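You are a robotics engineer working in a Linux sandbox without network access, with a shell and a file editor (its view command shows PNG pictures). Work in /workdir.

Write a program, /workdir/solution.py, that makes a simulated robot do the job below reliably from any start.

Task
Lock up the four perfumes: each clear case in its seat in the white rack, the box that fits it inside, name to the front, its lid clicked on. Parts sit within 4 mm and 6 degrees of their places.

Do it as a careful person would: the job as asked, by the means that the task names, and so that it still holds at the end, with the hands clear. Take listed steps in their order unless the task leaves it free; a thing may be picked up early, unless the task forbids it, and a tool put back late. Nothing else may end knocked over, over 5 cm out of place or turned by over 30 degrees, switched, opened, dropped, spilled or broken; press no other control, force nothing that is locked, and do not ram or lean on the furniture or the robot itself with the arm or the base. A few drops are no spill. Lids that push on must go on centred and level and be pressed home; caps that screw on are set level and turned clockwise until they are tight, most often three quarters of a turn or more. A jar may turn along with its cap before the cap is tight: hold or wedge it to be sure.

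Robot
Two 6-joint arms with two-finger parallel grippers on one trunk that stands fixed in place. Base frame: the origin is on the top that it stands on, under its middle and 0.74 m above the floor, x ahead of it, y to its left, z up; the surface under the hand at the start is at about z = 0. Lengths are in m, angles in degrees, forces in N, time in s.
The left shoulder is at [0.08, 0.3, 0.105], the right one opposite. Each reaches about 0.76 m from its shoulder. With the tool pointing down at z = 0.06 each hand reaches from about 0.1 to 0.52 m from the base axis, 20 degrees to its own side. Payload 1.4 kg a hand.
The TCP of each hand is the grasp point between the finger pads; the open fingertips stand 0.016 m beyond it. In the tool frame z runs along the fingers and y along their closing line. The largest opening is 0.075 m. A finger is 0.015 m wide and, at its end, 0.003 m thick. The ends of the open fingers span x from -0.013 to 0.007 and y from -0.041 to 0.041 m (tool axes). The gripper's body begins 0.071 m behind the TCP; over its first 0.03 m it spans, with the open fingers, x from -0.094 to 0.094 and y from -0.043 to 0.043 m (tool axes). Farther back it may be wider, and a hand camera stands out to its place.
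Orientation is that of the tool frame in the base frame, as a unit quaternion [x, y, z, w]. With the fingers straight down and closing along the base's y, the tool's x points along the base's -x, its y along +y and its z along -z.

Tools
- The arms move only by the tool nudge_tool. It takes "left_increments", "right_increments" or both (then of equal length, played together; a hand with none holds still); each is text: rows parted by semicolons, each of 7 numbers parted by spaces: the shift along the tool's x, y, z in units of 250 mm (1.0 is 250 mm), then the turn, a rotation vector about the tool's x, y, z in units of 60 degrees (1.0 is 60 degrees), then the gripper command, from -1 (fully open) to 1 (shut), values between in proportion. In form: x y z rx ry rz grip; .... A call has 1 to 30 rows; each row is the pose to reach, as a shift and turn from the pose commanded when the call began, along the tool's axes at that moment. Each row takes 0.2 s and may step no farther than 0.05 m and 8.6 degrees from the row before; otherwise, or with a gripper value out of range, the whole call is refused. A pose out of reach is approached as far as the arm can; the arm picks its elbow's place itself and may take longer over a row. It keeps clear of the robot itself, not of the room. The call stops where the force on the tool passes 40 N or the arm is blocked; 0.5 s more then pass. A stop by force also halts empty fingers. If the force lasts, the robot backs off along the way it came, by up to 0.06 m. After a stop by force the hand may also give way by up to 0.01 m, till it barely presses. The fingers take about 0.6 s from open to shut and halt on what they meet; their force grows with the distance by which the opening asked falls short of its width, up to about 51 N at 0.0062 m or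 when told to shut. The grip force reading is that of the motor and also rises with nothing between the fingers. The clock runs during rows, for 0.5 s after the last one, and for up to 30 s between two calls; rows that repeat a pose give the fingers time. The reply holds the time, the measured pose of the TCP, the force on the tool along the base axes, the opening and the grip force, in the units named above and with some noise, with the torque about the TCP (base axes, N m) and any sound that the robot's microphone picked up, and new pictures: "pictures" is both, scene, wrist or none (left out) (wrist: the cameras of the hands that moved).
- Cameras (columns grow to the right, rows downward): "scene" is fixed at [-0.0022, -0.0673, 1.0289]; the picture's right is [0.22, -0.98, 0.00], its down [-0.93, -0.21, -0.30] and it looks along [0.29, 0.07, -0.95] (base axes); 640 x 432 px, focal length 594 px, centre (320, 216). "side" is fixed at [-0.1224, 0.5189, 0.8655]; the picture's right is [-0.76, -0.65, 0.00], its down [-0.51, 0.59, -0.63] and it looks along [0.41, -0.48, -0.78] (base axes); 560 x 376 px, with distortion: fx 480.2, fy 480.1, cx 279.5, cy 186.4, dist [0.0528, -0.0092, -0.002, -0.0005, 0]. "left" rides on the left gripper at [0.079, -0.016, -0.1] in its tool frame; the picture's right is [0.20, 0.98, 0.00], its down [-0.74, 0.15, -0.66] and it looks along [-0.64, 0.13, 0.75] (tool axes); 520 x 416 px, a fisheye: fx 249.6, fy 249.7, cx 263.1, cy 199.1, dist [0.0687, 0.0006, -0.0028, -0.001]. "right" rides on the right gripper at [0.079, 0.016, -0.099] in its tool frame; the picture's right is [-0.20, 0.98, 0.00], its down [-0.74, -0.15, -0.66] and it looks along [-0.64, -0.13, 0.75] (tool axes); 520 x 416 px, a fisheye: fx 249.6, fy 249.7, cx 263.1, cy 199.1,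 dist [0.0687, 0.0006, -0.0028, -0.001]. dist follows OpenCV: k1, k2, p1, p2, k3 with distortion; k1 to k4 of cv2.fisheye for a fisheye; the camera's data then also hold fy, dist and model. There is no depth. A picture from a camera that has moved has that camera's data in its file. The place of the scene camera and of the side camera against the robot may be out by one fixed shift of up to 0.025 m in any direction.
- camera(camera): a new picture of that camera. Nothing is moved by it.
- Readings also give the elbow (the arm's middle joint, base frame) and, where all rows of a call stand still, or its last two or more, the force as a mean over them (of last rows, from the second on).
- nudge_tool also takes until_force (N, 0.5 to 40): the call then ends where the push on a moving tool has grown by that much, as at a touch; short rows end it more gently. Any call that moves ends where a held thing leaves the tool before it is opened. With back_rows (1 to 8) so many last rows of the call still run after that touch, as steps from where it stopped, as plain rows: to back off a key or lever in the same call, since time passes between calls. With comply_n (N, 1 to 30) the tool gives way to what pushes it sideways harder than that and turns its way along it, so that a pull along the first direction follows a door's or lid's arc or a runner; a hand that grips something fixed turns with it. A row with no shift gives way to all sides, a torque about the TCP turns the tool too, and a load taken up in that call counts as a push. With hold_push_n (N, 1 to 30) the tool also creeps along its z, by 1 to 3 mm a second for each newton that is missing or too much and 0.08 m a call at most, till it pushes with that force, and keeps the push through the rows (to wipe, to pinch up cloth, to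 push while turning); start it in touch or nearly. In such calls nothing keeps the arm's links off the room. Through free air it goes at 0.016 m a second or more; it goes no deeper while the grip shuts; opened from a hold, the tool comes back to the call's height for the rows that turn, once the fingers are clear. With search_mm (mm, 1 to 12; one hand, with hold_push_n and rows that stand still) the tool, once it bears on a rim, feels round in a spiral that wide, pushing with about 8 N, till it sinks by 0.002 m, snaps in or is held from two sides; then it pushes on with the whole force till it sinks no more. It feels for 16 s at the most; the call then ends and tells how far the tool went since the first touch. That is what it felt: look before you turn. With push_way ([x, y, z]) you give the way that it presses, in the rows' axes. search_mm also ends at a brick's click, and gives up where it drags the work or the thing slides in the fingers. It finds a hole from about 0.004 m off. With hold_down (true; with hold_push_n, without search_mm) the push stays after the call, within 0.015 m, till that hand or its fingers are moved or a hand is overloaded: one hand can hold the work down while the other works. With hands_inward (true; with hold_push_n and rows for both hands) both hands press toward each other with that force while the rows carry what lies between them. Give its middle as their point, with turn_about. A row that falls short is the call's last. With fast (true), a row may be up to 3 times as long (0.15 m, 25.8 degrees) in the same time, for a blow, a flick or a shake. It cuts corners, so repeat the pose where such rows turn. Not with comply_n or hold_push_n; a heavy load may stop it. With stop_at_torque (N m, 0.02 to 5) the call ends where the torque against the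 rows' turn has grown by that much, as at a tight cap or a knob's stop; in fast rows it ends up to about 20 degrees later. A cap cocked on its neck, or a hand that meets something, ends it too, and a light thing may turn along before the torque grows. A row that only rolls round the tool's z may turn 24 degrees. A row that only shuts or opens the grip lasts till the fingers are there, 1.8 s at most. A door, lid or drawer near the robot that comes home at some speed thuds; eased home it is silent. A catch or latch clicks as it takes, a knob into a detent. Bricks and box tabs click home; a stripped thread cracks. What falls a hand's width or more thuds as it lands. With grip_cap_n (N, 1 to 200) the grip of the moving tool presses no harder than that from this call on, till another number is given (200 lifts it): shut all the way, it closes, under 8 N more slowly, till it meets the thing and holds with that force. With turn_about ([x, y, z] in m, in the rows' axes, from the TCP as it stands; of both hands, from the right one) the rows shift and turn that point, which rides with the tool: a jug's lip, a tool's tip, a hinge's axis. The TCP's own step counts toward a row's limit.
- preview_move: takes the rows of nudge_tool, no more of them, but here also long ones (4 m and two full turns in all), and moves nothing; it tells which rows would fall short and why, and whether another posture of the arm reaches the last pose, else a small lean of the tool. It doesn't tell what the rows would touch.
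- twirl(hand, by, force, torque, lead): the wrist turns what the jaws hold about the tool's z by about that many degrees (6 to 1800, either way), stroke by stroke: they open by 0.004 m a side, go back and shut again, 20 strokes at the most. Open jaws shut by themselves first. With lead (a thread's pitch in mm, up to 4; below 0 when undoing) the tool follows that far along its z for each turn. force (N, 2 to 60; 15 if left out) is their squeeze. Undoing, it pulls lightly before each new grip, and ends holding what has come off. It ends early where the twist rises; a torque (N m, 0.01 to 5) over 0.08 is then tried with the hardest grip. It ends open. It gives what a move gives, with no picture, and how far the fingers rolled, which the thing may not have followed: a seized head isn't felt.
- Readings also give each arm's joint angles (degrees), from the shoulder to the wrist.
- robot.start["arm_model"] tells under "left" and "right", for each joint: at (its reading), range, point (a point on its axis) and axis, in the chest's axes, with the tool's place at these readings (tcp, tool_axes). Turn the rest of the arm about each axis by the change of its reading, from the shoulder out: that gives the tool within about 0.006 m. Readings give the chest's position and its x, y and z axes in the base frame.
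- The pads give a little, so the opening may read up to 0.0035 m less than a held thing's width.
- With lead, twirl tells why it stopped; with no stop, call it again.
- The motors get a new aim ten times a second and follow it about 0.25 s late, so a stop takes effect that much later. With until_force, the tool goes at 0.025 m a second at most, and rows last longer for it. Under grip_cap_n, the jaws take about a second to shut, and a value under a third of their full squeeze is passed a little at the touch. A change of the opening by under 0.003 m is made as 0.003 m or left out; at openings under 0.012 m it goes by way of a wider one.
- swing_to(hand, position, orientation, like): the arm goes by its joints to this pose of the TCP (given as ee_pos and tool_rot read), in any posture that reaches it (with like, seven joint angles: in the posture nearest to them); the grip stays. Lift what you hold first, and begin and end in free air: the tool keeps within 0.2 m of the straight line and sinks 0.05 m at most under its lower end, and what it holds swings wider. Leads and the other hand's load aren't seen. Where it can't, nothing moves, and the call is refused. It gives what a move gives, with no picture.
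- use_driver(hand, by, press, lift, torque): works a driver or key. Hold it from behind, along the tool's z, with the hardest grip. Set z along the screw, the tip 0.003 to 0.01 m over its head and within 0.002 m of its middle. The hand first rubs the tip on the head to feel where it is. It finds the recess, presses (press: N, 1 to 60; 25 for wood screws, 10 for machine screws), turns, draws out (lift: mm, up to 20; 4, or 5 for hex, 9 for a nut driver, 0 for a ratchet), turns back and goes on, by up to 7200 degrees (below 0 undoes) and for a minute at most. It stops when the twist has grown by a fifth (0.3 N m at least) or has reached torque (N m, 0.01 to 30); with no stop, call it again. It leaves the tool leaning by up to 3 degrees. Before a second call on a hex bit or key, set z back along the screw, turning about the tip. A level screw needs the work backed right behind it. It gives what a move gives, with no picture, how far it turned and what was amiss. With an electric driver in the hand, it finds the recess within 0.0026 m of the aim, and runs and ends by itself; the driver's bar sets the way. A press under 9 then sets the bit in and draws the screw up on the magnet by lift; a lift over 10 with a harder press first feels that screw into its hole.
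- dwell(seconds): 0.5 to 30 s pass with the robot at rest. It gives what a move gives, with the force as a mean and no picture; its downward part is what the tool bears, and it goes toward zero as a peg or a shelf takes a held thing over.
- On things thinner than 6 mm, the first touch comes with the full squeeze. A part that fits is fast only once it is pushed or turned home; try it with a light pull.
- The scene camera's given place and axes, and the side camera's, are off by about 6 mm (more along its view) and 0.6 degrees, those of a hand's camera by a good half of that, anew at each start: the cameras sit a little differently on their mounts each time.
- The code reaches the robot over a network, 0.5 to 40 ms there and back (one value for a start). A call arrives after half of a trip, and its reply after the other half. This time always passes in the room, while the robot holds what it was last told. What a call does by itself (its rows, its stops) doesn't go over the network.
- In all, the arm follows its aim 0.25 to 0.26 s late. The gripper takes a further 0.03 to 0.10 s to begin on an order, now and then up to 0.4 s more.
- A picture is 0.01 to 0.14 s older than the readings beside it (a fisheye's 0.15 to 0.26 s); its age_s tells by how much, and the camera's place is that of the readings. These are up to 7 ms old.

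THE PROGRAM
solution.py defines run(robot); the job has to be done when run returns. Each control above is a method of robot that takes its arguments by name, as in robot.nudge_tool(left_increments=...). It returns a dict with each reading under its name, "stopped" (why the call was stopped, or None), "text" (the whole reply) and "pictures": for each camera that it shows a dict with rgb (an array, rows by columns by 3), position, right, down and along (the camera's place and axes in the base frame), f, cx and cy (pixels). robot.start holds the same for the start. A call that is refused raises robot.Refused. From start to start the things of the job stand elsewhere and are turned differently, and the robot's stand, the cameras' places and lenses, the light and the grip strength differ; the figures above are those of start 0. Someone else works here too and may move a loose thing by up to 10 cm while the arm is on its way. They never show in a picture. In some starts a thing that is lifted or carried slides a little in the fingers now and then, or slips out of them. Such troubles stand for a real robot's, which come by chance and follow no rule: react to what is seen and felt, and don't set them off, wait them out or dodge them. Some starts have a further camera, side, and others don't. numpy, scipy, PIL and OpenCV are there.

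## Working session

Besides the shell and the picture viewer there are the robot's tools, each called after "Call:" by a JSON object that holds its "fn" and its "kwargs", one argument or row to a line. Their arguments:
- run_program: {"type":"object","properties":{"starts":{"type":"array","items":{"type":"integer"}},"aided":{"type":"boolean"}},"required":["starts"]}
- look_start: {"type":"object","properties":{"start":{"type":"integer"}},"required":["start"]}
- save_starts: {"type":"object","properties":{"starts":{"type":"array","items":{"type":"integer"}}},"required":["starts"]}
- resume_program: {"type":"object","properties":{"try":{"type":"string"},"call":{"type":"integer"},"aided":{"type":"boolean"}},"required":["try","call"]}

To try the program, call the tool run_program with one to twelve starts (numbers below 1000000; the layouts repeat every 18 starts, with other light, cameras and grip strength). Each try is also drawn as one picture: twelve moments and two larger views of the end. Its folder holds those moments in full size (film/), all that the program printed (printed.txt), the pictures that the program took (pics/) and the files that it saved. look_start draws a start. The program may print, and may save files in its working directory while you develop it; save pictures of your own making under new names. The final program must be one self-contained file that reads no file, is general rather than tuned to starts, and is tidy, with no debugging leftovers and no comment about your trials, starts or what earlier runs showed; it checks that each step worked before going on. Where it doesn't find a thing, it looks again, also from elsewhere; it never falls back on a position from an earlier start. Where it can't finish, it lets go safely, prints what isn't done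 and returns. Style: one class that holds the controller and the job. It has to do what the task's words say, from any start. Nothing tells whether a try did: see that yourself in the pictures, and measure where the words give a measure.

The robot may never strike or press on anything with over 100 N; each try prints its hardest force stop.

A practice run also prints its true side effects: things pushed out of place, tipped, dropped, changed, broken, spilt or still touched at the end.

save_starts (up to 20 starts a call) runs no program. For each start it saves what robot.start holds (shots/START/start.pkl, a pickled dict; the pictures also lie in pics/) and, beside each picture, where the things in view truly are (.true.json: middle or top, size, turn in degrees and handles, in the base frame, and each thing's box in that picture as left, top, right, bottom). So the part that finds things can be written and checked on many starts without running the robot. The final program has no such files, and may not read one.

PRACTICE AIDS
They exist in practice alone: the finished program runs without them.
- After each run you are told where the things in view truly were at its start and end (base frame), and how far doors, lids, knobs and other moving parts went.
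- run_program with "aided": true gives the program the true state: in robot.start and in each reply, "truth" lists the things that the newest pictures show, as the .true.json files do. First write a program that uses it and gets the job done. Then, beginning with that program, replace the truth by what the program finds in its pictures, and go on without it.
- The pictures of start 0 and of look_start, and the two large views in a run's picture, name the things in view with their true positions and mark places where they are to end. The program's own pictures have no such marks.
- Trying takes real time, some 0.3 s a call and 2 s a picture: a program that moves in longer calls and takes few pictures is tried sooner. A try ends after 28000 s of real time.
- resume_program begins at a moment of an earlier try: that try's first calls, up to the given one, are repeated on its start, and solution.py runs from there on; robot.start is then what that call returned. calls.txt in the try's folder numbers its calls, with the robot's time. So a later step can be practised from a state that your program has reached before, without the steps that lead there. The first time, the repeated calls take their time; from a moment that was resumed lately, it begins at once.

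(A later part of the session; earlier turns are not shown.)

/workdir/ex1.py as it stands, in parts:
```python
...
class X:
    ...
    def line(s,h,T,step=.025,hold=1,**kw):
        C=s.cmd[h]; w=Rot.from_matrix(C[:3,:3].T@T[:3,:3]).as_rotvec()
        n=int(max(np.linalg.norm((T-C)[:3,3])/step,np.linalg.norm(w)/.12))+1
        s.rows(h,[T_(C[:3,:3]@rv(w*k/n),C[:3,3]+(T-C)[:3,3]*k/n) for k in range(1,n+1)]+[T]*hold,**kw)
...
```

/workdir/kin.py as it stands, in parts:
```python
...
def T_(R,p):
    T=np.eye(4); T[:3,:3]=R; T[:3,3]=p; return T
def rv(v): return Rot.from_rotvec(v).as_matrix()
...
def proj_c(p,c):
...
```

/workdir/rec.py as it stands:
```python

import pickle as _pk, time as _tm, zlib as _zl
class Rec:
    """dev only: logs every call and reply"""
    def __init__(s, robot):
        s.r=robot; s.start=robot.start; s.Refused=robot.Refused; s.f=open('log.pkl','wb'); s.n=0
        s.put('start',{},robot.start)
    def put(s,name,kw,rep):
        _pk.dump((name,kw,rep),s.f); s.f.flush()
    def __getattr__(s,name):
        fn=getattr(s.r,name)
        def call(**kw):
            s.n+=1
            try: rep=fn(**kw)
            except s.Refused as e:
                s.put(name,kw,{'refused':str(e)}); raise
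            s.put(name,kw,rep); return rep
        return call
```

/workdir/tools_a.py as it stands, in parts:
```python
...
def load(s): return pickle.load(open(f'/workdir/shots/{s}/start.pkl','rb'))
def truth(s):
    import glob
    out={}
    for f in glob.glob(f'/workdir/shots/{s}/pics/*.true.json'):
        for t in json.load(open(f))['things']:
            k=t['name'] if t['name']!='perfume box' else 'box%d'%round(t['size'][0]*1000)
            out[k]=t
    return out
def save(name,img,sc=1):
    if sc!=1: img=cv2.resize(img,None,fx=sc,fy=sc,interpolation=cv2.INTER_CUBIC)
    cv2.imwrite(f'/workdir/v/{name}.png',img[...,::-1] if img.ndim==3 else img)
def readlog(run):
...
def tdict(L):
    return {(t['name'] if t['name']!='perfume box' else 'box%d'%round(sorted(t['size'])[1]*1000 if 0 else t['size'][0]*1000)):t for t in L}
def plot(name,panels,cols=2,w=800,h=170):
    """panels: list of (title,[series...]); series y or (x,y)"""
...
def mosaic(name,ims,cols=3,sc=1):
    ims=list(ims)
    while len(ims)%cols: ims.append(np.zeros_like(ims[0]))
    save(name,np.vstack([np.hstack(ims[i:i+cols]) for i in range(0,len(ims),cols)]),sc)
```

View /workdir/v/w.png

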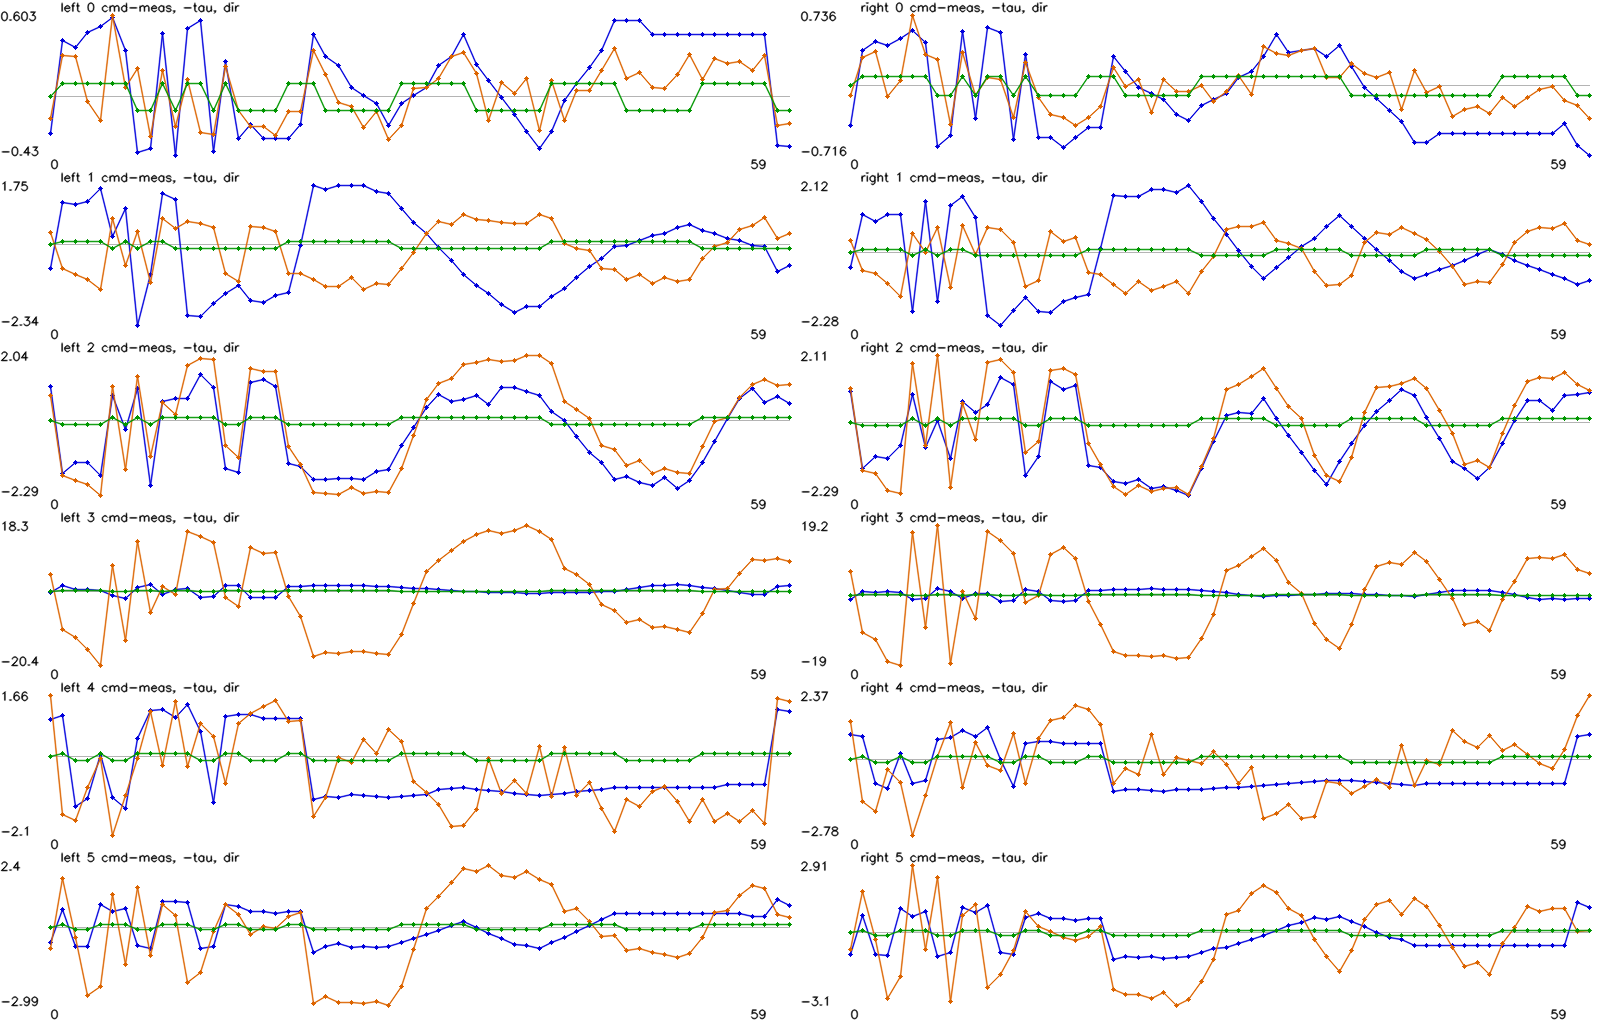

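```bash
cd /workdir; cat > t4.py <<'E'
from tools_a import *; from kin import *
L=readlog(4)
P=[r['pictures']['left'] for n,kw,r in L[1:] if n=='camera' and kw['camera']=='left']
print(len(P),[p['age_s'] for p in P[:5]])
mosaic('w',[P[i]['rgb'][::-1,::-1] for i in (0,3,4,9,12,17)],3,1.25)
E
python3 t4.py
```

```text
57 [0.234, 0.221, 0.231, 0.24, 0.216]
```

View /workdir/v/w.png

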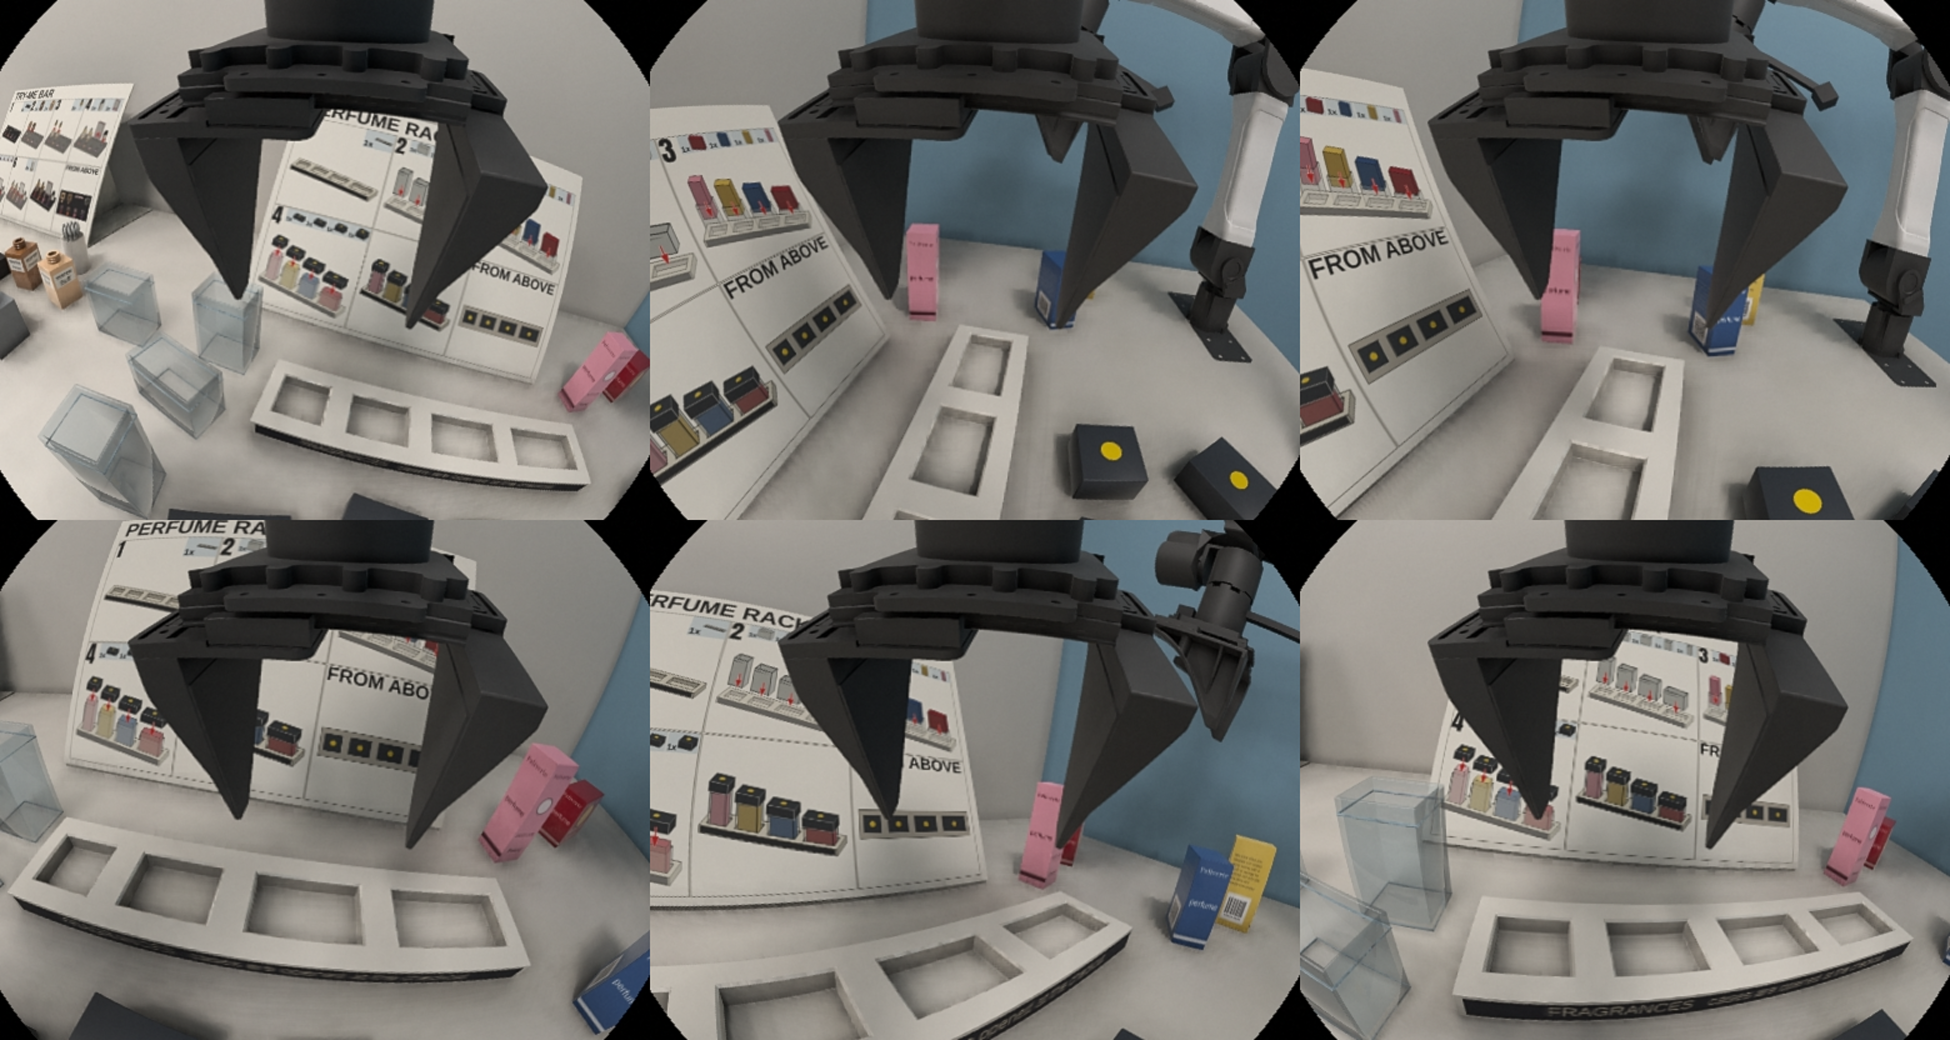

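```bash
cd /workdir; cat > t4.py <<'E'
from tools_a import *; from kin import *
L=readlog(4)
P=[r['pictures']['left']['rgb'][::-1,::-1] for n,kw,r in L[1:] if n=='camera' and kw['camera']=='left']
def z(im,x,y,w=160,h=120):
    c=im[y:y+h,x:x+w].astype(float); lo,hi=np.percentile(c,[1,99.5]); return cv2.resize(np.clip((c-lo)/(hi-lo)*255,0,255).astype(np.uint8),(640,480),interpolation=cv2.INTER_CUBIC)
w=load(1)['pictures']['left']['rgb'][::-1,::-1]; w2=load(4)['pictures']['left']['rgb'][::-1,::-1]
mosaic('w',[z(P[9],160,260),z(P[12],30,295),z(P[17],0,195,180,135),z(P[0],20,295),z(w,170,296),z(w2,210,280,180,135)],3)
E
python3 t4.py
```

```text
(no output)
```

View /workdir/v/w.png

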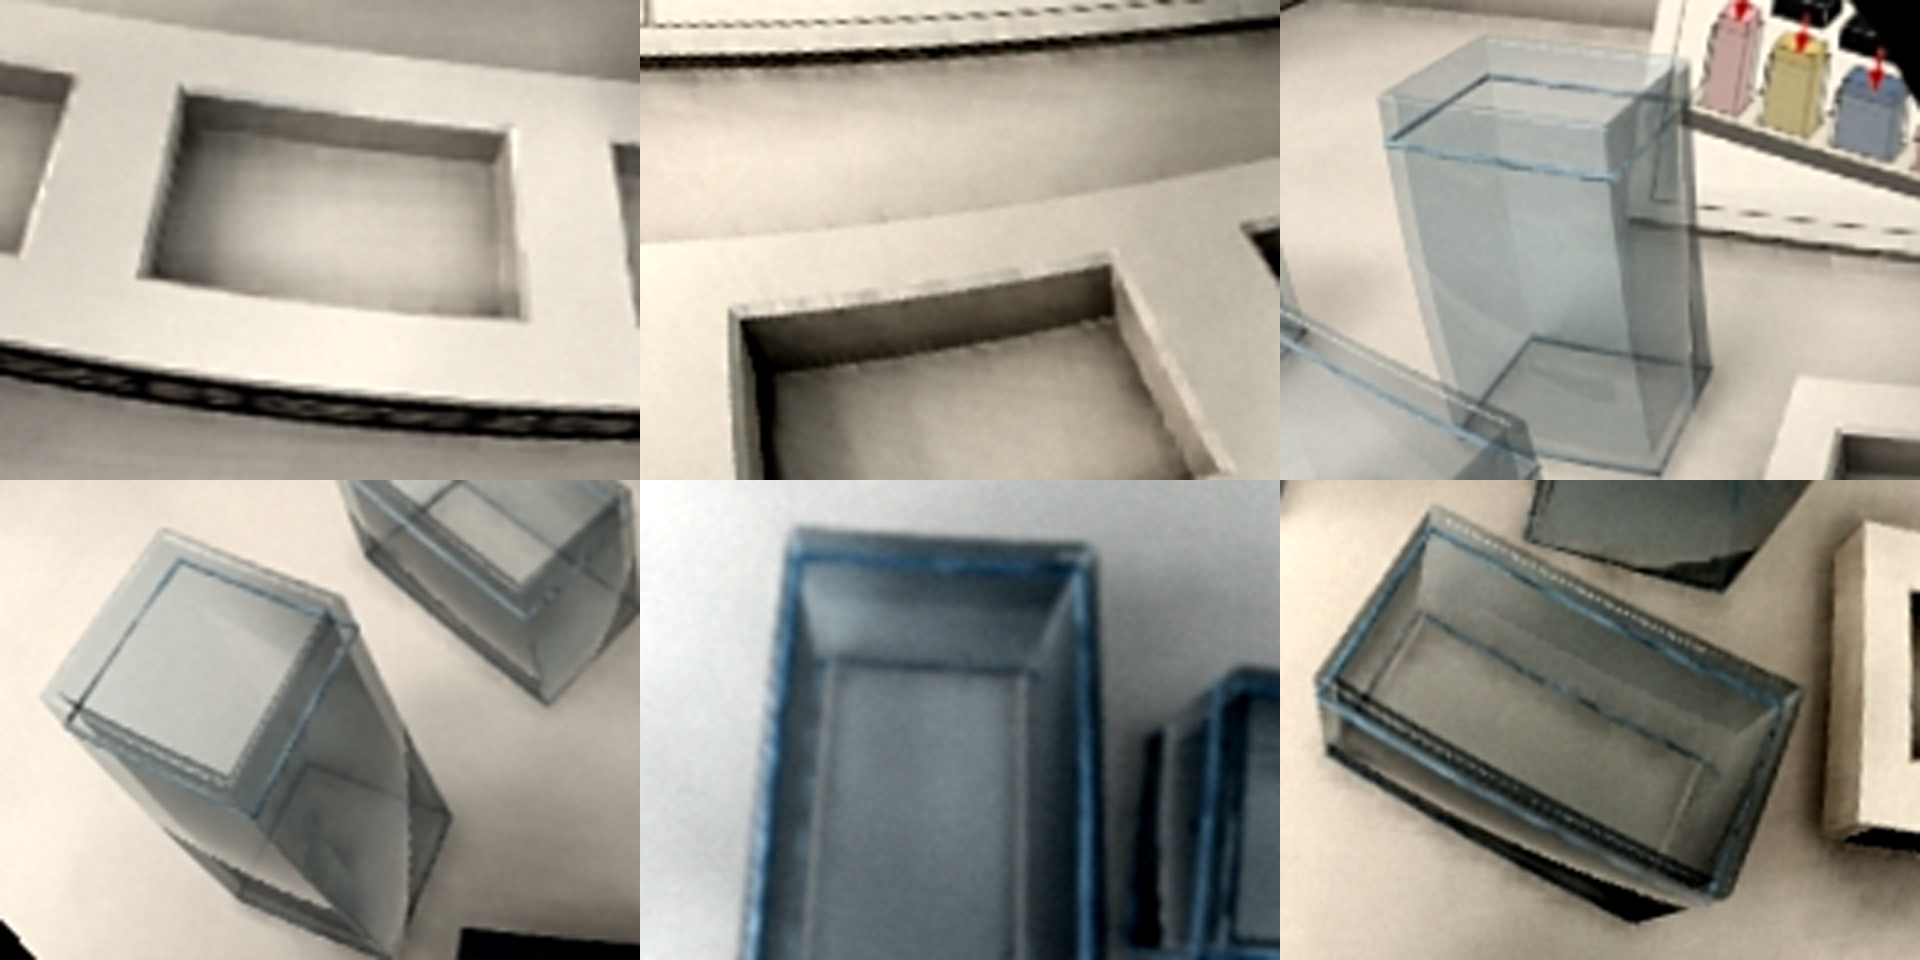

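```bash
cd /workdir
cat > vis0.py <<'E'
from kin import *
import cv2
def camT(p): return T_(Rot.from_matrix(np.array([p['right'],p['down'],p['along']]).T).as_matrix(),p['position'])
def rect(w,d,z,x=0): 
    c=np.array([[-w/2+x,-d/2,z],[w/2+x,-d/2,z],[w/2+x,d/2,z],[-w/2+x,d/2,z]]); return [(c[i],c[(i+1)%4]) for i in range(4)]
def cuboid(w,d,h):
    a,b=rect(w,d,0),rect(w,d,h); return a+b+[(a[i][0],b[i][0]) for i in range(4)]
def pts(E,step=.004,trim=.002):
    P=[];D=[];I=[]
    for k,(a,b) in enumerate(E):
        L=np.linalg.norm(b-a); n=max(1,int((L-2*trim)/step)); u=(b-a)/L
        s=trim+(np.arange(n)+.5)/n*(L-2*trim); P.append(a+s[:,None]*u); D.append(np.tile(u,(n,1))); I+= [k]*n
    return np.vstack(P),np.vstack(D),np.array(I)
def hit(o,X,T,size,shr=.0006):
    Ti=np.linalg.inv(T); o=Ti[:3,:3]@o+Ti[:3,3]; X=X@Ti[:3,:3].T+Ti[:3,3]; d=X-o; d[np.abs(d)<1e-12]=1e-12
    lo=np.array([-size[0]/2,-size[1]/2,0])+shr; hi=np.array([size[0]/2,size[1]/2,size[2]])-shr
    a=(lo-o)/d;b=(hi-o)/d; t0=np.minimum(a,b).max(1); t1=np.maximum(a,b).min(1)
    return (t0<t1)&(t0<1)&(t1>0)
def Tof(t): return T_(rv([0,0,np.radians(t['yaw'])]),[t['centre'][0],t['centre'][1],t['foot_top_z'][0]])
def geom(p,Tc,X,D):
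    R=Tc[:3,:3]; c=(X-Tc[:3,3])@R; u=proj_c(p,c)
    G=np.stack([(proj_c(p,c+1e-5*R[k])-u)/1e-5 for k in range(3)],-1)  # N,2,3 world
    t=np.einsum('nij,nj->ni',G,D); ln=np.linalg.norm(t,axis=1); t/=ln[:,None]; n=np.c_[-t[:,1],t[:,0]]
    return u,t,n,np.einsum('ni,nij->nj',n,G),c,ln
def prof(img,u,t,n,R,ds=.5,along=(-1.2,0,1.2)):
    s=np.arange(-R,R+1e-6,ds); out=0
    for a in along:
        m=(u[:,None]+s[None,:,None]*n[:,None]+a*t[:,None]).astype(np.float32)
        out=out+cv2.remap(img,m,None,cv2.INTER_CUBIC,borderMode=cv2.BORDER_REPLICATE)
    return s,out/len(along)
E
cat > t5.py <<'E'
from tools_a import *; from vis0 import *
L=readlog(4); st=L[0][2]; TR=tdict(st['truth'])
P=[r['pictures']['left'] for n,kw,r in L[1:] if n=='camera' and kw['camera']=='left']
out=[]
def top(p,Tc,z=.022,sc=4000):
    T=Tof(TR['perfume rack']); xs=np.arange(-.2,.2,1/sc); ys=np.arange(.06,-.06,-1/sc)
    X=np.stack([*np.meshgrid(xs,ys),np.full((len(ys),len(xs)),z)],-1)@T[:3,:3].T+T[:3,3]
    im=cv2.remap(p['rgb'],proj_c(p,(X-Tc[:3,3])@Tc[:3,:3]).astype(np.float32),None,cv2.INTER_CUBIC)
    for x in np.arange(-.18,.181,.02): cv2.line(im,(int((x+.2)*sc),70),(int((x+.2)*sc),90),(255,0,0))
    cv2.rectangle(im,(80,80),(1520,400),(0,255,0))
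    return im
for p in (P[0],P[9],load(17)['pictures']['scene']):
    if p['f']>400: TR=truth(17)
    out.append(top(p,camT(p)))
mosaic('w',out,1,.9)
E
python3 t5.py
```

```text
(no output)
```

View /workdir/v/w.png

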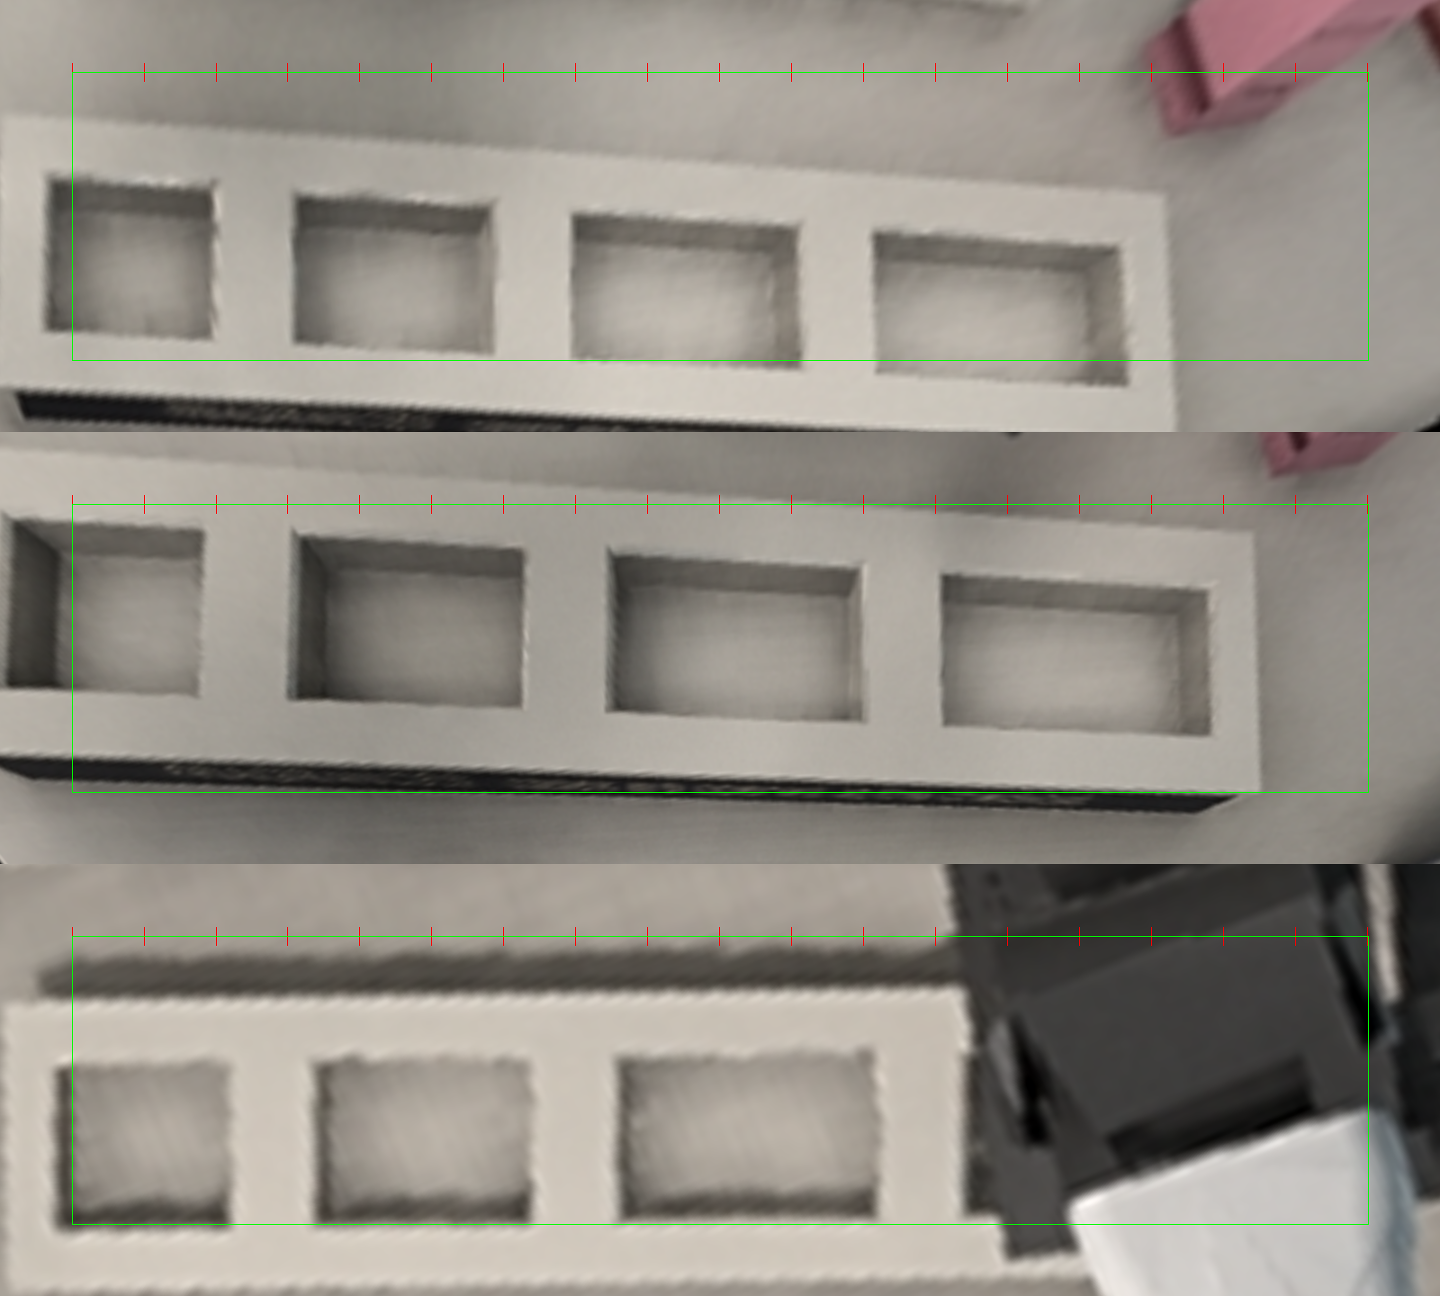

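```bash
cd /workdir; cat >> vis0.py <<'E'
def twist(T,d,c):
    R=rv(d[3:]); return T_(R,c-R@c+d[:3])@T
def feat(rgb):
    x=np.log(rgb.astype(np.float32)+12)
    return np.dstack([x.mean(2),1.5*(x[...,2]-x[...,0]),1.5*(x[...,1]-(x[...,0]+x[...,2])/2)])
def gripmask(p):
    g=p['rgb'].max(2); m=(g<75).astype(np.uint8); n,l=cv2.connectedComponents(m)
    k=np.bincount(l[400:410,220:300].ravel()); k[0]=0
    m=(l==k.argmax()); yy,xx=np.mgrid[:416,:520]; m|=np.hypot(xx-p['cx'],yy-p['cy'])>285; m[:3]=1;m[-3:]=1;m[:,:3]=1;m[:,-3:]=1
    m|=(yy>300)&(xx>110)&(xx<440)
    return cv2.dilate(m.astype(np.uint8),np.ones((7,7)))>0
def visible(p,Tc,X,u,c,boxes,mask):
    h,w=p['rgb'].shape[:2]
    ok=(c[:,2]>.01)&(u[:,0]>1)&(u[:,0]<w-2)&(u[:,1]>1)&(u[:,1]<h-2)
    if mask is not None: ok[ok]&=~mask[u[ok,1].astype(int),u[ok,0].astype(int)]
    for T,s in boxes: ok&=~hit(Tc[:3,3],X,T,s)
    return ok
def response(F,u,t,n,R,pol):
    s,P=prof(F,u,t,n,R+1); d=P[:,4:]-P[:,:-4]; s=s[2:-2]
    m=np.linalg.norm(d,axis=2)
    m=np.where(pol[:,None]*d[...,0]<0,0,m)
    return s,m
def fitcam(p,Tc,X,D,I,boxes,mask,side,sig=(.015,.06),piv=None,stages=(30,10,4)):
    F=feat(p['rgb']); rng=np.random.default_rng(0); S=np.repeat(sig,3); acc=np.zeros(6)
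    piv=Tc[:3,3].copy() if piv is None else piv
    for R in stages+(2.5,2.5,2.5):
        u,t,n,g,c,ln=geom(p,Tc,X,D); ok=visible(p,Tc,X,u,c,boxes,mask)
        u,t,n,g=u[ok],t[ok],n[ok],g[ok]
        pol=np.sign((g*side[ok]).sum(1))
        J=-np.c_[g,np.cross(X[ok]-piv,g)]
        s,m=response(F,u,t,n,R,pol)
        if R>3:
            E=np.minimum(m/.12,1)**.7; mu=np.zeros(6); C=np.linalg.inv(np.diag(1/S**2)+J.T@J/len(J)/(R/2.)**2)
            for it in range(10):
                sd=np.sqrt(np.mean(np.einsum('ij,jk,ik->i',J,C,J)))
                Es=cv2.dilate(E.astype(np.float32),np.ones((1,2*int(sd*.4)+1))); Es=cv2.GaussianBlur(Es,(0,1),max(.5,sd*.3))
                Z=rng.multivariate_normal(mu,C,1500); k=np.clip(np.rint((Z@J.T+R)*2).astype(int),0,len(s)-1)
                sc=Es[np.arange(len(J)),k].sum(1)-2*(((Z+acc)/S)**2).sum(1); e=Z[np.argsort(-sc)[:60]]
                mu=e.mean(0); C=np.cov(e.T)*.85+C*.25
            d=e[0]
        else:
            k=np.clip((m*np.exp(-s**2/8)).argmax(1),1,len(s)-2); i=np.arange(len(k)); a,b,c_=m[i,k-1],m[i,k],m[i,k+1]
            r=s[k]+.5*np.clip(.5*(a-c_)/np.minimum(a-2*b+c_,-1e-6),-1,1); w0=np.minimum(b/.12,1)**2*(b>.03); d=np.zeros(6)
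            for it in range(8):
                e=r-J@d; w=w0/(1+(e/.5)**2)/.5**2
                H=J.T@(J*w[:,None])+np.diag(1/S**2); d=np.linalg.solve(H,J.T@(w*r)-acc/S**2)
        Tc=twist(Tc,d,piv); acc+=d
    return Tc,dict(ok=ok,e=e,w=w0,u=u,g=g,J=J,C=np.linalg.inv(H),q=np.mean((np.abs(e)<1)*(w0>.1)))
SX=[-.1425,-.0655,.0235,.1245]
def model(TR,kinds=('rack','lid','box')):
    X=[];D=[];I=[];S=[];boxes=[];names=[]
    for k,t in TR.items():
        T=Tof(t); sz=t['size']
        if k=='perfume rack':
            E=rect(.36,.08,.022)
            for i in range(4): E+=rect(.049+.012*i,.047,.0205,SX[i])
            P,d,i=pts(E); sd=np.cross([0,0,1],d)*np.where(i<4,1,-1)[:,None]
        elif ('lid' in k or 'box' in k):
            E=cuboid(sz[0],sz[1],sz[2]-.001*('lid' in k)); P,d,i=pts(E); sd=0*d; boxes.append((T,sz))
        else: continue
        X.append(P@T[:3,:3].T+T[:3,3]);D.append(d@T[:3,:3].T);S.append(sd@T[:3,:3].T);I.append(i+len(names)); names+=[(k,j) for j in range(len(E))]
    return np.vstack(X),np.vstack(D),np.concatenate(I),np.vstack(S),boxes,names
def draw(p,u,col=(0,255,0),im=None):
    im=p['rgb'].copy() if im is None else im
    for x in u: cv2.circle(im,tuple(np.round(x*16).astype(int)),10,col,-1,cv2.LINE_AA,4)
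    return im
E
cat > t6.py <<'E'
from tools_a import *; from vis0 import *
import sys
np.set_printoptions(precision=1,suppress=True,linewidth=200)
L=readlog(4); st=L[0][2]; TR=tdict(st['truth'])
X,D,I,S,boxes,names=model(TR)
out=[];ims=[]
for h in ('left','right'):
  last=st; items=[(st,st['pictures'][h])]
  for n,kw,r in L[1:]:
    if n!='camera': last=r
    elif kw['camera']==h: items.append((last,r['pictures'][h]))
  for r,p in items:
    T0=camT(p); mask=gripmask(p); best=None
    tcp=np.array(r[h+'_ee_pos'])
    for st_ in ((30,10,4),(40,20,8,4)):
        Tc,o=fitcam(p,T0,X,D,I,boxes,mask,S,stages=st_,piv=tcp)
        if best is None or o['q']>best[1]['q']: best=Tc,o
        if o['q']>.75: break
    Tc,o=best; Dl=Tc@np.linalg.inv(T0)
    print(h,len(out),np.array(r[h+'_joint angles'])[[0,1,3,4,5,6]],'dtcp',1000*(Dl[:3,:3]@tcp+Dl[:3,3]-tcp),'rot',Rot.from_matrix(Dl[:3,:3]).as_rotvec(degrees=True),'q %.2f'%o['q'],len(o['e']),'mad %.2f'%np.median(np.abs(o['e'])))
    out.append((h,r,p,Tc,o)); ims.append(draw(p,o['u'])[::-1,::-1])
pickle.dump(out,open('fit4.pkl','wb'))
mosaic('w',[ims[i] for i in (1,4,5,10,13,18)],3,1.1)
E
time python3 t6.py
```

```text
left 0 [ 0.6 24.7 75.3 80.7 88.6  0.9] dtcp [ 5.5 -0.9 -0.4] rot [-2.6 -4.3  1.3] q 0.79 195 mad 0.20
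left 1 [28.6  6.3 80.  79.4 96.1 27.5] dtcp [-1.1 -8.1  4.6] rot [-4.5 -2.4  0.6] q 0.80 625 mad 0.25
left 2 [34.1 16.2 67.6 80.8 89.9 -4.6] dtcp [-3.6 -8.   4.4] rot [-4.4 -2.4  1.7] q 0.89 894 mad 0.36
left 3 [ 34.8  29.2  55.8  82.8  74.9 -52.3] dtcp [-4.9 -5.5  3.6] rot [-4.4 -2.1  2.1] q 0.86 673 mad 0.35
left 4 [ 40.1  37.8  44.   84.6  74.9 -48.5] dtcp [-6.  -5.9  1.7] rot [-4.8 -1.6  1.1] q 0.83 527 mad 0.33
left 5 [ 42.   35.9  58.4  64.6  69.5 -43.9] dtcp [-5.9 -4.8  5. ] rot [-4.2 -1.1  0.8] q 0.76 401 mad 0.43
left 6 [ 45.4  39.8  57.9  56.8  67.8 -39.3] dtcp [-7.2 -5.7  6.5] rot [-3.9 -1.1  0.9] q 0.83 377 mad 0.38
left 7 [ 43.   38.5  58.2  62.3  67.9 -42.6] dtcp [-7.  -9.5  5.8] rot [-4.6 -1.1  0.9] q 0.77 380 mad 0.34
left 8 [ 41.   40.3  44.3  83.1  73.7 -46.8] dtcp [-7.4 -9.8  1.7] rot [-5.1 -1.3  1.1] q 0.78 497 mad 0.35
left 9 [41.9 42.4 48.  78.6 87.4 -8.5] dtcp [-4.8 -9.3  1.1] rot [-4.9 -1.6  0.7] q 0.80 644 mad 0.49
left 10 [41.6 42.5 48.  78.4 94.1 29.8] dtcp [ -7.1 -10.3   1.2] rot [-4.7 -1.8  0.3] q 0.74 699 mad 0.53
left 11 [ 43.4  40.3  52.9  78.2 106.5  61.5] dtcp [ -5.4 -12.5   0.7] rot [-4.1 -1.   1.4] q 0.76 521 mad 0.51
left 12 [ 44.9  26.2  76.6  54.5 106.2  32.5] dtcp [ -5.8 -10.    3.3] rot [-4.7 -1.1  1. ] q 0.75 650 mad 0.48
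left 13 [41.  14.6 96.6 31.2 85.2 -6.5] dtcp [-7.5 -6.9  8.4] rot [-4.2 -1.3  0.1] q 0.82 607 mad 0.42
left 14 [49.7 13.3 73.2 64.9 88.9 -0.9] dtcp [ -8.  -12.5   8. ] rot [-5.1 -1.   0.3] q 0.82 815 mad 0.38
left 15 [30.  11.9 69.8 69.9 93.7  7.6] dtcp [-2.6 -8.7  4.6] rot [-4.4 -2.2 -0.4] q 0.89 443 mad 0.29
left 16 [29.9  9.  80.6 62.8 93.7  7.8] dtcp [-4.9 -8.4  5.9] rot [-4.1 -1.9 -0. ] q 0.86 530 mad 0.32
left 17 [30.   7.5 91.5 53.5 93.8  7.8] dtcp [-5.5 -8.3  6.6] rot [-4.1 -1.9  0. ] q 0.83 590 mad 0.33
left 18 [ 30.    7.2 100.9  44.3  93.8   7.9] dtcp [-4.1 -7.   5.6] rot [-4.3 -1.8 -0.2] q 0.77 632 mad 0.31
left 19 [30.   7.2 94.1 50.5 93.8  7.8] dtcp [ -2.9 -11.2   9.1] rot [-4.5 -2.9  0.1] q 0.77 582 mad 0.30
left 20 [29.9  7.4 83.2 59.9 93.8  7.8] dtcp [-1.2 -9.8  8.2] rot [-4.9 -2.8 -0.2] q 0.89 472 mad 0.29
left 21 [ 36.5  30.   61.1  78.3  79.2 -51.1] dtcp [-3.7 -7.   2.9] rot [-4.6 -2.2  1.8] q 0.83 679 mad 0.37
left 22 [ 36.5  30.6  60.3  78.6  79.1 -51.5] dtcp [-3.8 -6.9  2.3] rot [-4.7 -2.2  1.6] q 0.84 695 mad 0.35
left 23 [ 36.4  31.   59.5  79.   79.1 -51.8] dtcp [-4.2 -7.5  2.5] rot [-4.7 -2.2  1.5] q 0.85 695 mad 0.33
left 24 [ 36.4  31.5  58.7  79.3  79.  -51.8] dtcp [-4.6 -7.6  2.4] rot [-4.7 -2.2  1.4] q 0.86 668 mad 0.33
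left 25 [ 36.3  32.   57.9  79.6  79.  -52. ] dtcp [-5.3 -8.   2.4] rot [-4.7 -2.2  1.3] q 0.84 681 mad 0.36
left 26 [ 36.2  32.7  56.8  80.1  79.  -52.1] dtcp [-4.8 -8.7  2.5] rot [-4.7 -2.2  1.2] q 0.86 657 mad 0.34
left 27 [ 36.2  33.3  55.9  80.5  79.  -52.3] dtcp [-5.3 -8.7  2.5] rot [-4.7 -2.2  1.2] q 0.87 646 mad 0.37
left 28 [ 36.2  33.2  56.   80.4  79.  -52.3] dtcp [-5.2 -8.5  2.4] rot [-4.7 -2.1  1.2] q 0.85 667 mad 0.34
left 29 [ 36.3  33.1  56.3  80.3  79.  -52.3] dtcp [-4.6 -8.4  2.3] rot [-4.7 -2.1  1.3] q 0.85 667 mad 0.34
left 30 [ 36.4  32.9  56.5  80.1  79.  -52.3] dtcp [-3.9 -7.9  2.8] rot [-4.7 -2.1  1.3] q 0.87 669 mad 0.33
left 31 [ 36.4  32.8  56.9  80.1  78.9 -52.3] dtcp [-3.5 -7.6  2.8] rot [-4.6 -2.1  1.4] q 0.86 657 mad 0.34
left 32 [ 36.5  32.7  57.9  80.   78.9 -52.3] dtcp [-3.4 -7.7  2.7] rot [-4.6 -2.1  1.5] q 0.85 684 mad 0.34
left 33 [ 36.5  32.6  58.6  79.9  78.9 -52.3] dtcp [-3.4 -7.4  2.2] rot [-4.6 -2.1  1.5] q 0.86 690 mad 0.34
left 34 [ 36.5  32.6  59.   79.8  78.9 -52.3] dtcp [-3.2 -7.6  2.3] rot [-4.5 -2.1  1.5] q 0.86 693 mad 0.35
left 35 [ 36.4  32.5  59.8  79.8  78.9 -52.3] dtcp [-4.1 -8.1  2. ] rot [-4.5 -2.1  1.5] q 0.85 723 mad 0.34
left 36 [ 36.3  32.5  59.8  79.8  78.9 -52.3] dtcp [-4.4 -8.8  2.1] rot [-4.5 -2.1  1.4] q 0.85 721 mad 0.35
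left 37 [ 36.2  32.4  60.3  79.7  78.9 -52.3] dtcp [-4.5 -9.3  1.8] rot [-4.5 -2.1  1.3] q 0.86 727 mad 0.34
left 38 [ 36.1  31.9  60.9  79.7  78.9 -52.5] dtcp [-4.7 -9.4  1.8] rot [-4.5 -2.1  1.3] q 0.86 735 mad 0.37
left 39 [ 36.   31.6  61.5  79.6  78.9 -52.6] dtcp [-5.  -9.6  2. ] rot [-4.4 -2.1  1.3] q 0.84 765 mad 0.38
left 40 [ 36.1  31.6  61.5  79.6  78.9 -52.6] dtcp [-4.7 -9.   1.9] rot [-4.5 -2.1  1.3] q 0.85 740 mad 0.36
left 41 [ 36.1  31.7  61.3  79.7  78.9 -52.6] dtcp [-4.5 -8.6  1.8] rot [-4.5 -2.1  1.3] q 0.83 744 mad 0.37
left 42 [ 36.2  31.7  61.3  79.7  78.9 -52.6] dtcp [-4.  -8.   1.8] rot [-4.5 -2.1  1.5] q 0.83 746 mad 0.37
left 43 [ 36.3  31.7  61.3  79.8  78.9 -52.6] dtcp [-3.8 -7.5  1.9] rot [-4.4 -2.2  1.6] q 0.84 768 mad 0.37
left 44 [ 36.4  31.8  61.1  79.8  78.9 -52.6] dtcp [-3.7 -7.2  1.8] rot [-4.5 -2.2  1.6] q 0.84 767 mad 0.37
left 45 [ 36.4  31.8  61.1  79.8  78.9 -52.6] dtcp [-3.8 -6.8  1.5] rot [-4.5 -2.1  1.6] q 0.85 737 mad 0.36
left 46 [ 36.4  31.9  60.3  79.9  78.9 -52.6] dtcp [-3.7 -7.3  1.8] rot [-4.6 -2.2  1.5] q 0.86 731 mad 0.37
left 47 [ 36.4  31.9  59.8  80.   78.9 -52.6] dtcp [-3.8 -7.1  1.8] rot [-4.6 -2.1  1.5] q 0.85 723 mad 0.35
left 48 [ 36.5  31.9  59.2  80.   78.9 -52.6] dtcp [-4.1 -7.1  1.9] rot [-4.6 -2.1  1.5] q 0.87 705 mad 0.32
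left 49 [ 36.5  32.   58.2  80.5  78.9 -52.6] dtcp [-3.6 -7.5  2.3] rot [-4.6 -2.2  1.5] q 0.86 713 mad 0.33
left 50 [ 36.5  32.   57.8  80.9  78.9 -52.6] dtcp [-3.8 -7.4  2.2] rot [-4.6 -2.2  1.5] q 0.87 692 mad 0.34
left 51 [ 36.5  32.1  56.8  81.6  78.9 -52.6] dtcp [-3.6 -7.4  1.9] rot [-4.7 -2.2  1.5] q 0.86 708 mad 0.34
left 52 [ 36.5  32.1  57.   81.5  78.9 -52.6] dtcp [-3.7 -7.4  2.1] rot [-4.6 -2.1  1.5] q 0.87 687 mad 0.34
left 53 [ 36.5  32.   57.1  81.4  78.9 -52.6] dtcp [-3.5 -7.4  2.2] rot [-4.6 -2.1  1.5] q 0.84 709 mad 0.35
left 54 [ 36.5  32.   57.1  81.4  78.8 -52.6] dtcp [-3.5 -7.5  2.3] rot [-4.6 -2.1  1.5] q 0.84 708 mad 0.35
left 55 [ 36.5  31.9  57.2  81.3  78.8 -52.6] dtcp [-3.4 -7.5  2.3] rot [-4.6 -2.1  1.4] q 0.86 709 mad 0.34
left 56 [ 36.5  31.9  57.6  81.3  78.8 -52.5] dtcp [-3.5 -7.4  2.4] rot [-4.6 -2.1  1.5] q 0.86 715 mad 0.32
left 57 [ 36.5  31.8  58.7  80.8  78.8 -52.5] dtcp [-3.8 -7.2  2.2] rot [-4.5 -2.1  1.5] q 0.90 707 mad 0.34
right 58 [ 0.7 25.4 73.8 81.1 89.   1. ] dtcp [-4.5  5.9  5.5] rot [-2.5  0.   3.5] q 0.76 342 mad 0.48
right 59 [28.3  6.1 80.1 79.8 96.3 27.1] dtcp [-4.9  4.6  2.9] rot [-3.3 -0.8  2.3] q 0.76 820 mad 0.46
right 60 [33.7 16.1 67.8 80.5 89.4 -4.7] dtcp [-7.1 -1.1  2.2] rot [-3.  -2.2  2.1] q 0.77 917 mad 0.56
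right 61 [ 34.6  28.9  56.2  82.   74.8 -52.3] dtcp [-4.4 -6.7  0.5] rot [-2.6 -2.2  1.7] q 0.79 702 mad 0.44
right 62 [ 39.9  37.7  44.   83.9  74.7 -48.9] dtcp [-3.1 -5.4 -0.4] rot [-2.4 -2.3  2.3] q 0.76 584 mad 0.46
right 63 [ 41.8  37.6  59.   64.3  69.2 -44.2] dtcp [-3.2 -8.4 -4.1] rot [-2.8 -2.1  1.9] q 0.75 450 mad 0.49
right 64 [ 45.1  38.8  59.2  55.6  67.1 -39.7] dtcp [-2.7 -8.5 -4.1] rot [-2.7 -2.8  1.7] q 0.80 326 mad 0.39
right 65 [ 43.   37.3  59.8  61.3  67.6 -42.5] dtcp [-4.8 -4.4 -4.4] rot [-2.2 -2.3  2. ] q 0.75 395 mad 0.43
right 66 [ 40.9  37.4  44.4  83.5  74.1 -47. ] dtcp [-5.1 -1.6 -0.4] rot [-2.1 -2.4  2.5] q 0.71 549 mad 0.54
right 67 [41.6 41.6 48.9 78.1 87.6 -8.8] dtcp [-4.5 -3.5  1.8] rot [-2.3 -1.4  3.1] q 0.73 474 mad 0.61
right 68 [41.3 42.2 49.3 78.  94.3 29.7] dtcp [-5.2  5.2  0.8] rot [-3.2 -1.   3.2] q 0.76 611 mad 0.49
right 69 [ 43.1  39.7  53.9  78.1 106.7  61.1] dtcp [-2.6  5.5 -0.5] rot [-3.4 -0.6  2.8] q 0.74 623 mad 0.53
right 70 [ 44.7  26.   77.2  54.  106.8  32.3] dtcp [-4.6  2.7 -1.7] rot [-3.8 -1.1  1.4] q 0.70 647 mad 0.50
right 71 [40.9 14.4 96.8 31.3 84.8 -6.5] dtcp [-9.8 -2.3 -3.4] rot [-3.4 -2.6  0.9] q 0.58 391 mad 0.57
right 72 [49.4 12.9 73.9 64.8 89.3 -0.9] dtcp [-6.9 -3.9 -2.2] rot [-2.3 -2.9  2.3] q 0.72 530 mad 0.57
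right 73 [29.9 12.3 69.6 70.3 94.   7.3] dtcp [-8.6  5.9  0. ] rot [-3.6 -1.6  2.1] q 0.82 553 mad 0.54
right 74 [29.9  9.  80.8 62.6 94.   7.5] dtcp [-9.9  4.  -0. ] rot [-3.8 -0.9  2. ] q 0.76 617 mad 0.55
right 75 [30.   7.1 92.  53.3 94.1  7.5] dtcp [-9.1  3.4 -0.6] rot [-3.8 -0.8  2. ] q 0.70 671 mad 0.59
right 76 [ 29.9   6.9 101.1  44.1  94.1   7.6] dtcp [-8.2  2.7  0.4] rot [-3.7 -0.5  2. ] q 0.65 708 mad 0.58
right 77 [29.8  6.9 94.4 50.5 94.1  7.5] dtcp [-6.6  4.8  0.6] rot [-3.4 -1.2  2. ] q 0.67 668 mad 0.58
right 78 [29.8  7.  83.5 59.9 94.1  7.5] dtcp [-7.2  5.4  0.7] rot [-3.3 -1.6  1.8] q 0.77 589 mad 0.54
right 79 [ 36.4  29.6  61.7  78.2  79.2 -51.2] dtcp [-4.3 -6.5  1.7] rot [-2.5 -2.   2. ] q 0.77 613 mad 0.41
real	0m28.828s
user	0m55.996s
sys	0m0.685s
```

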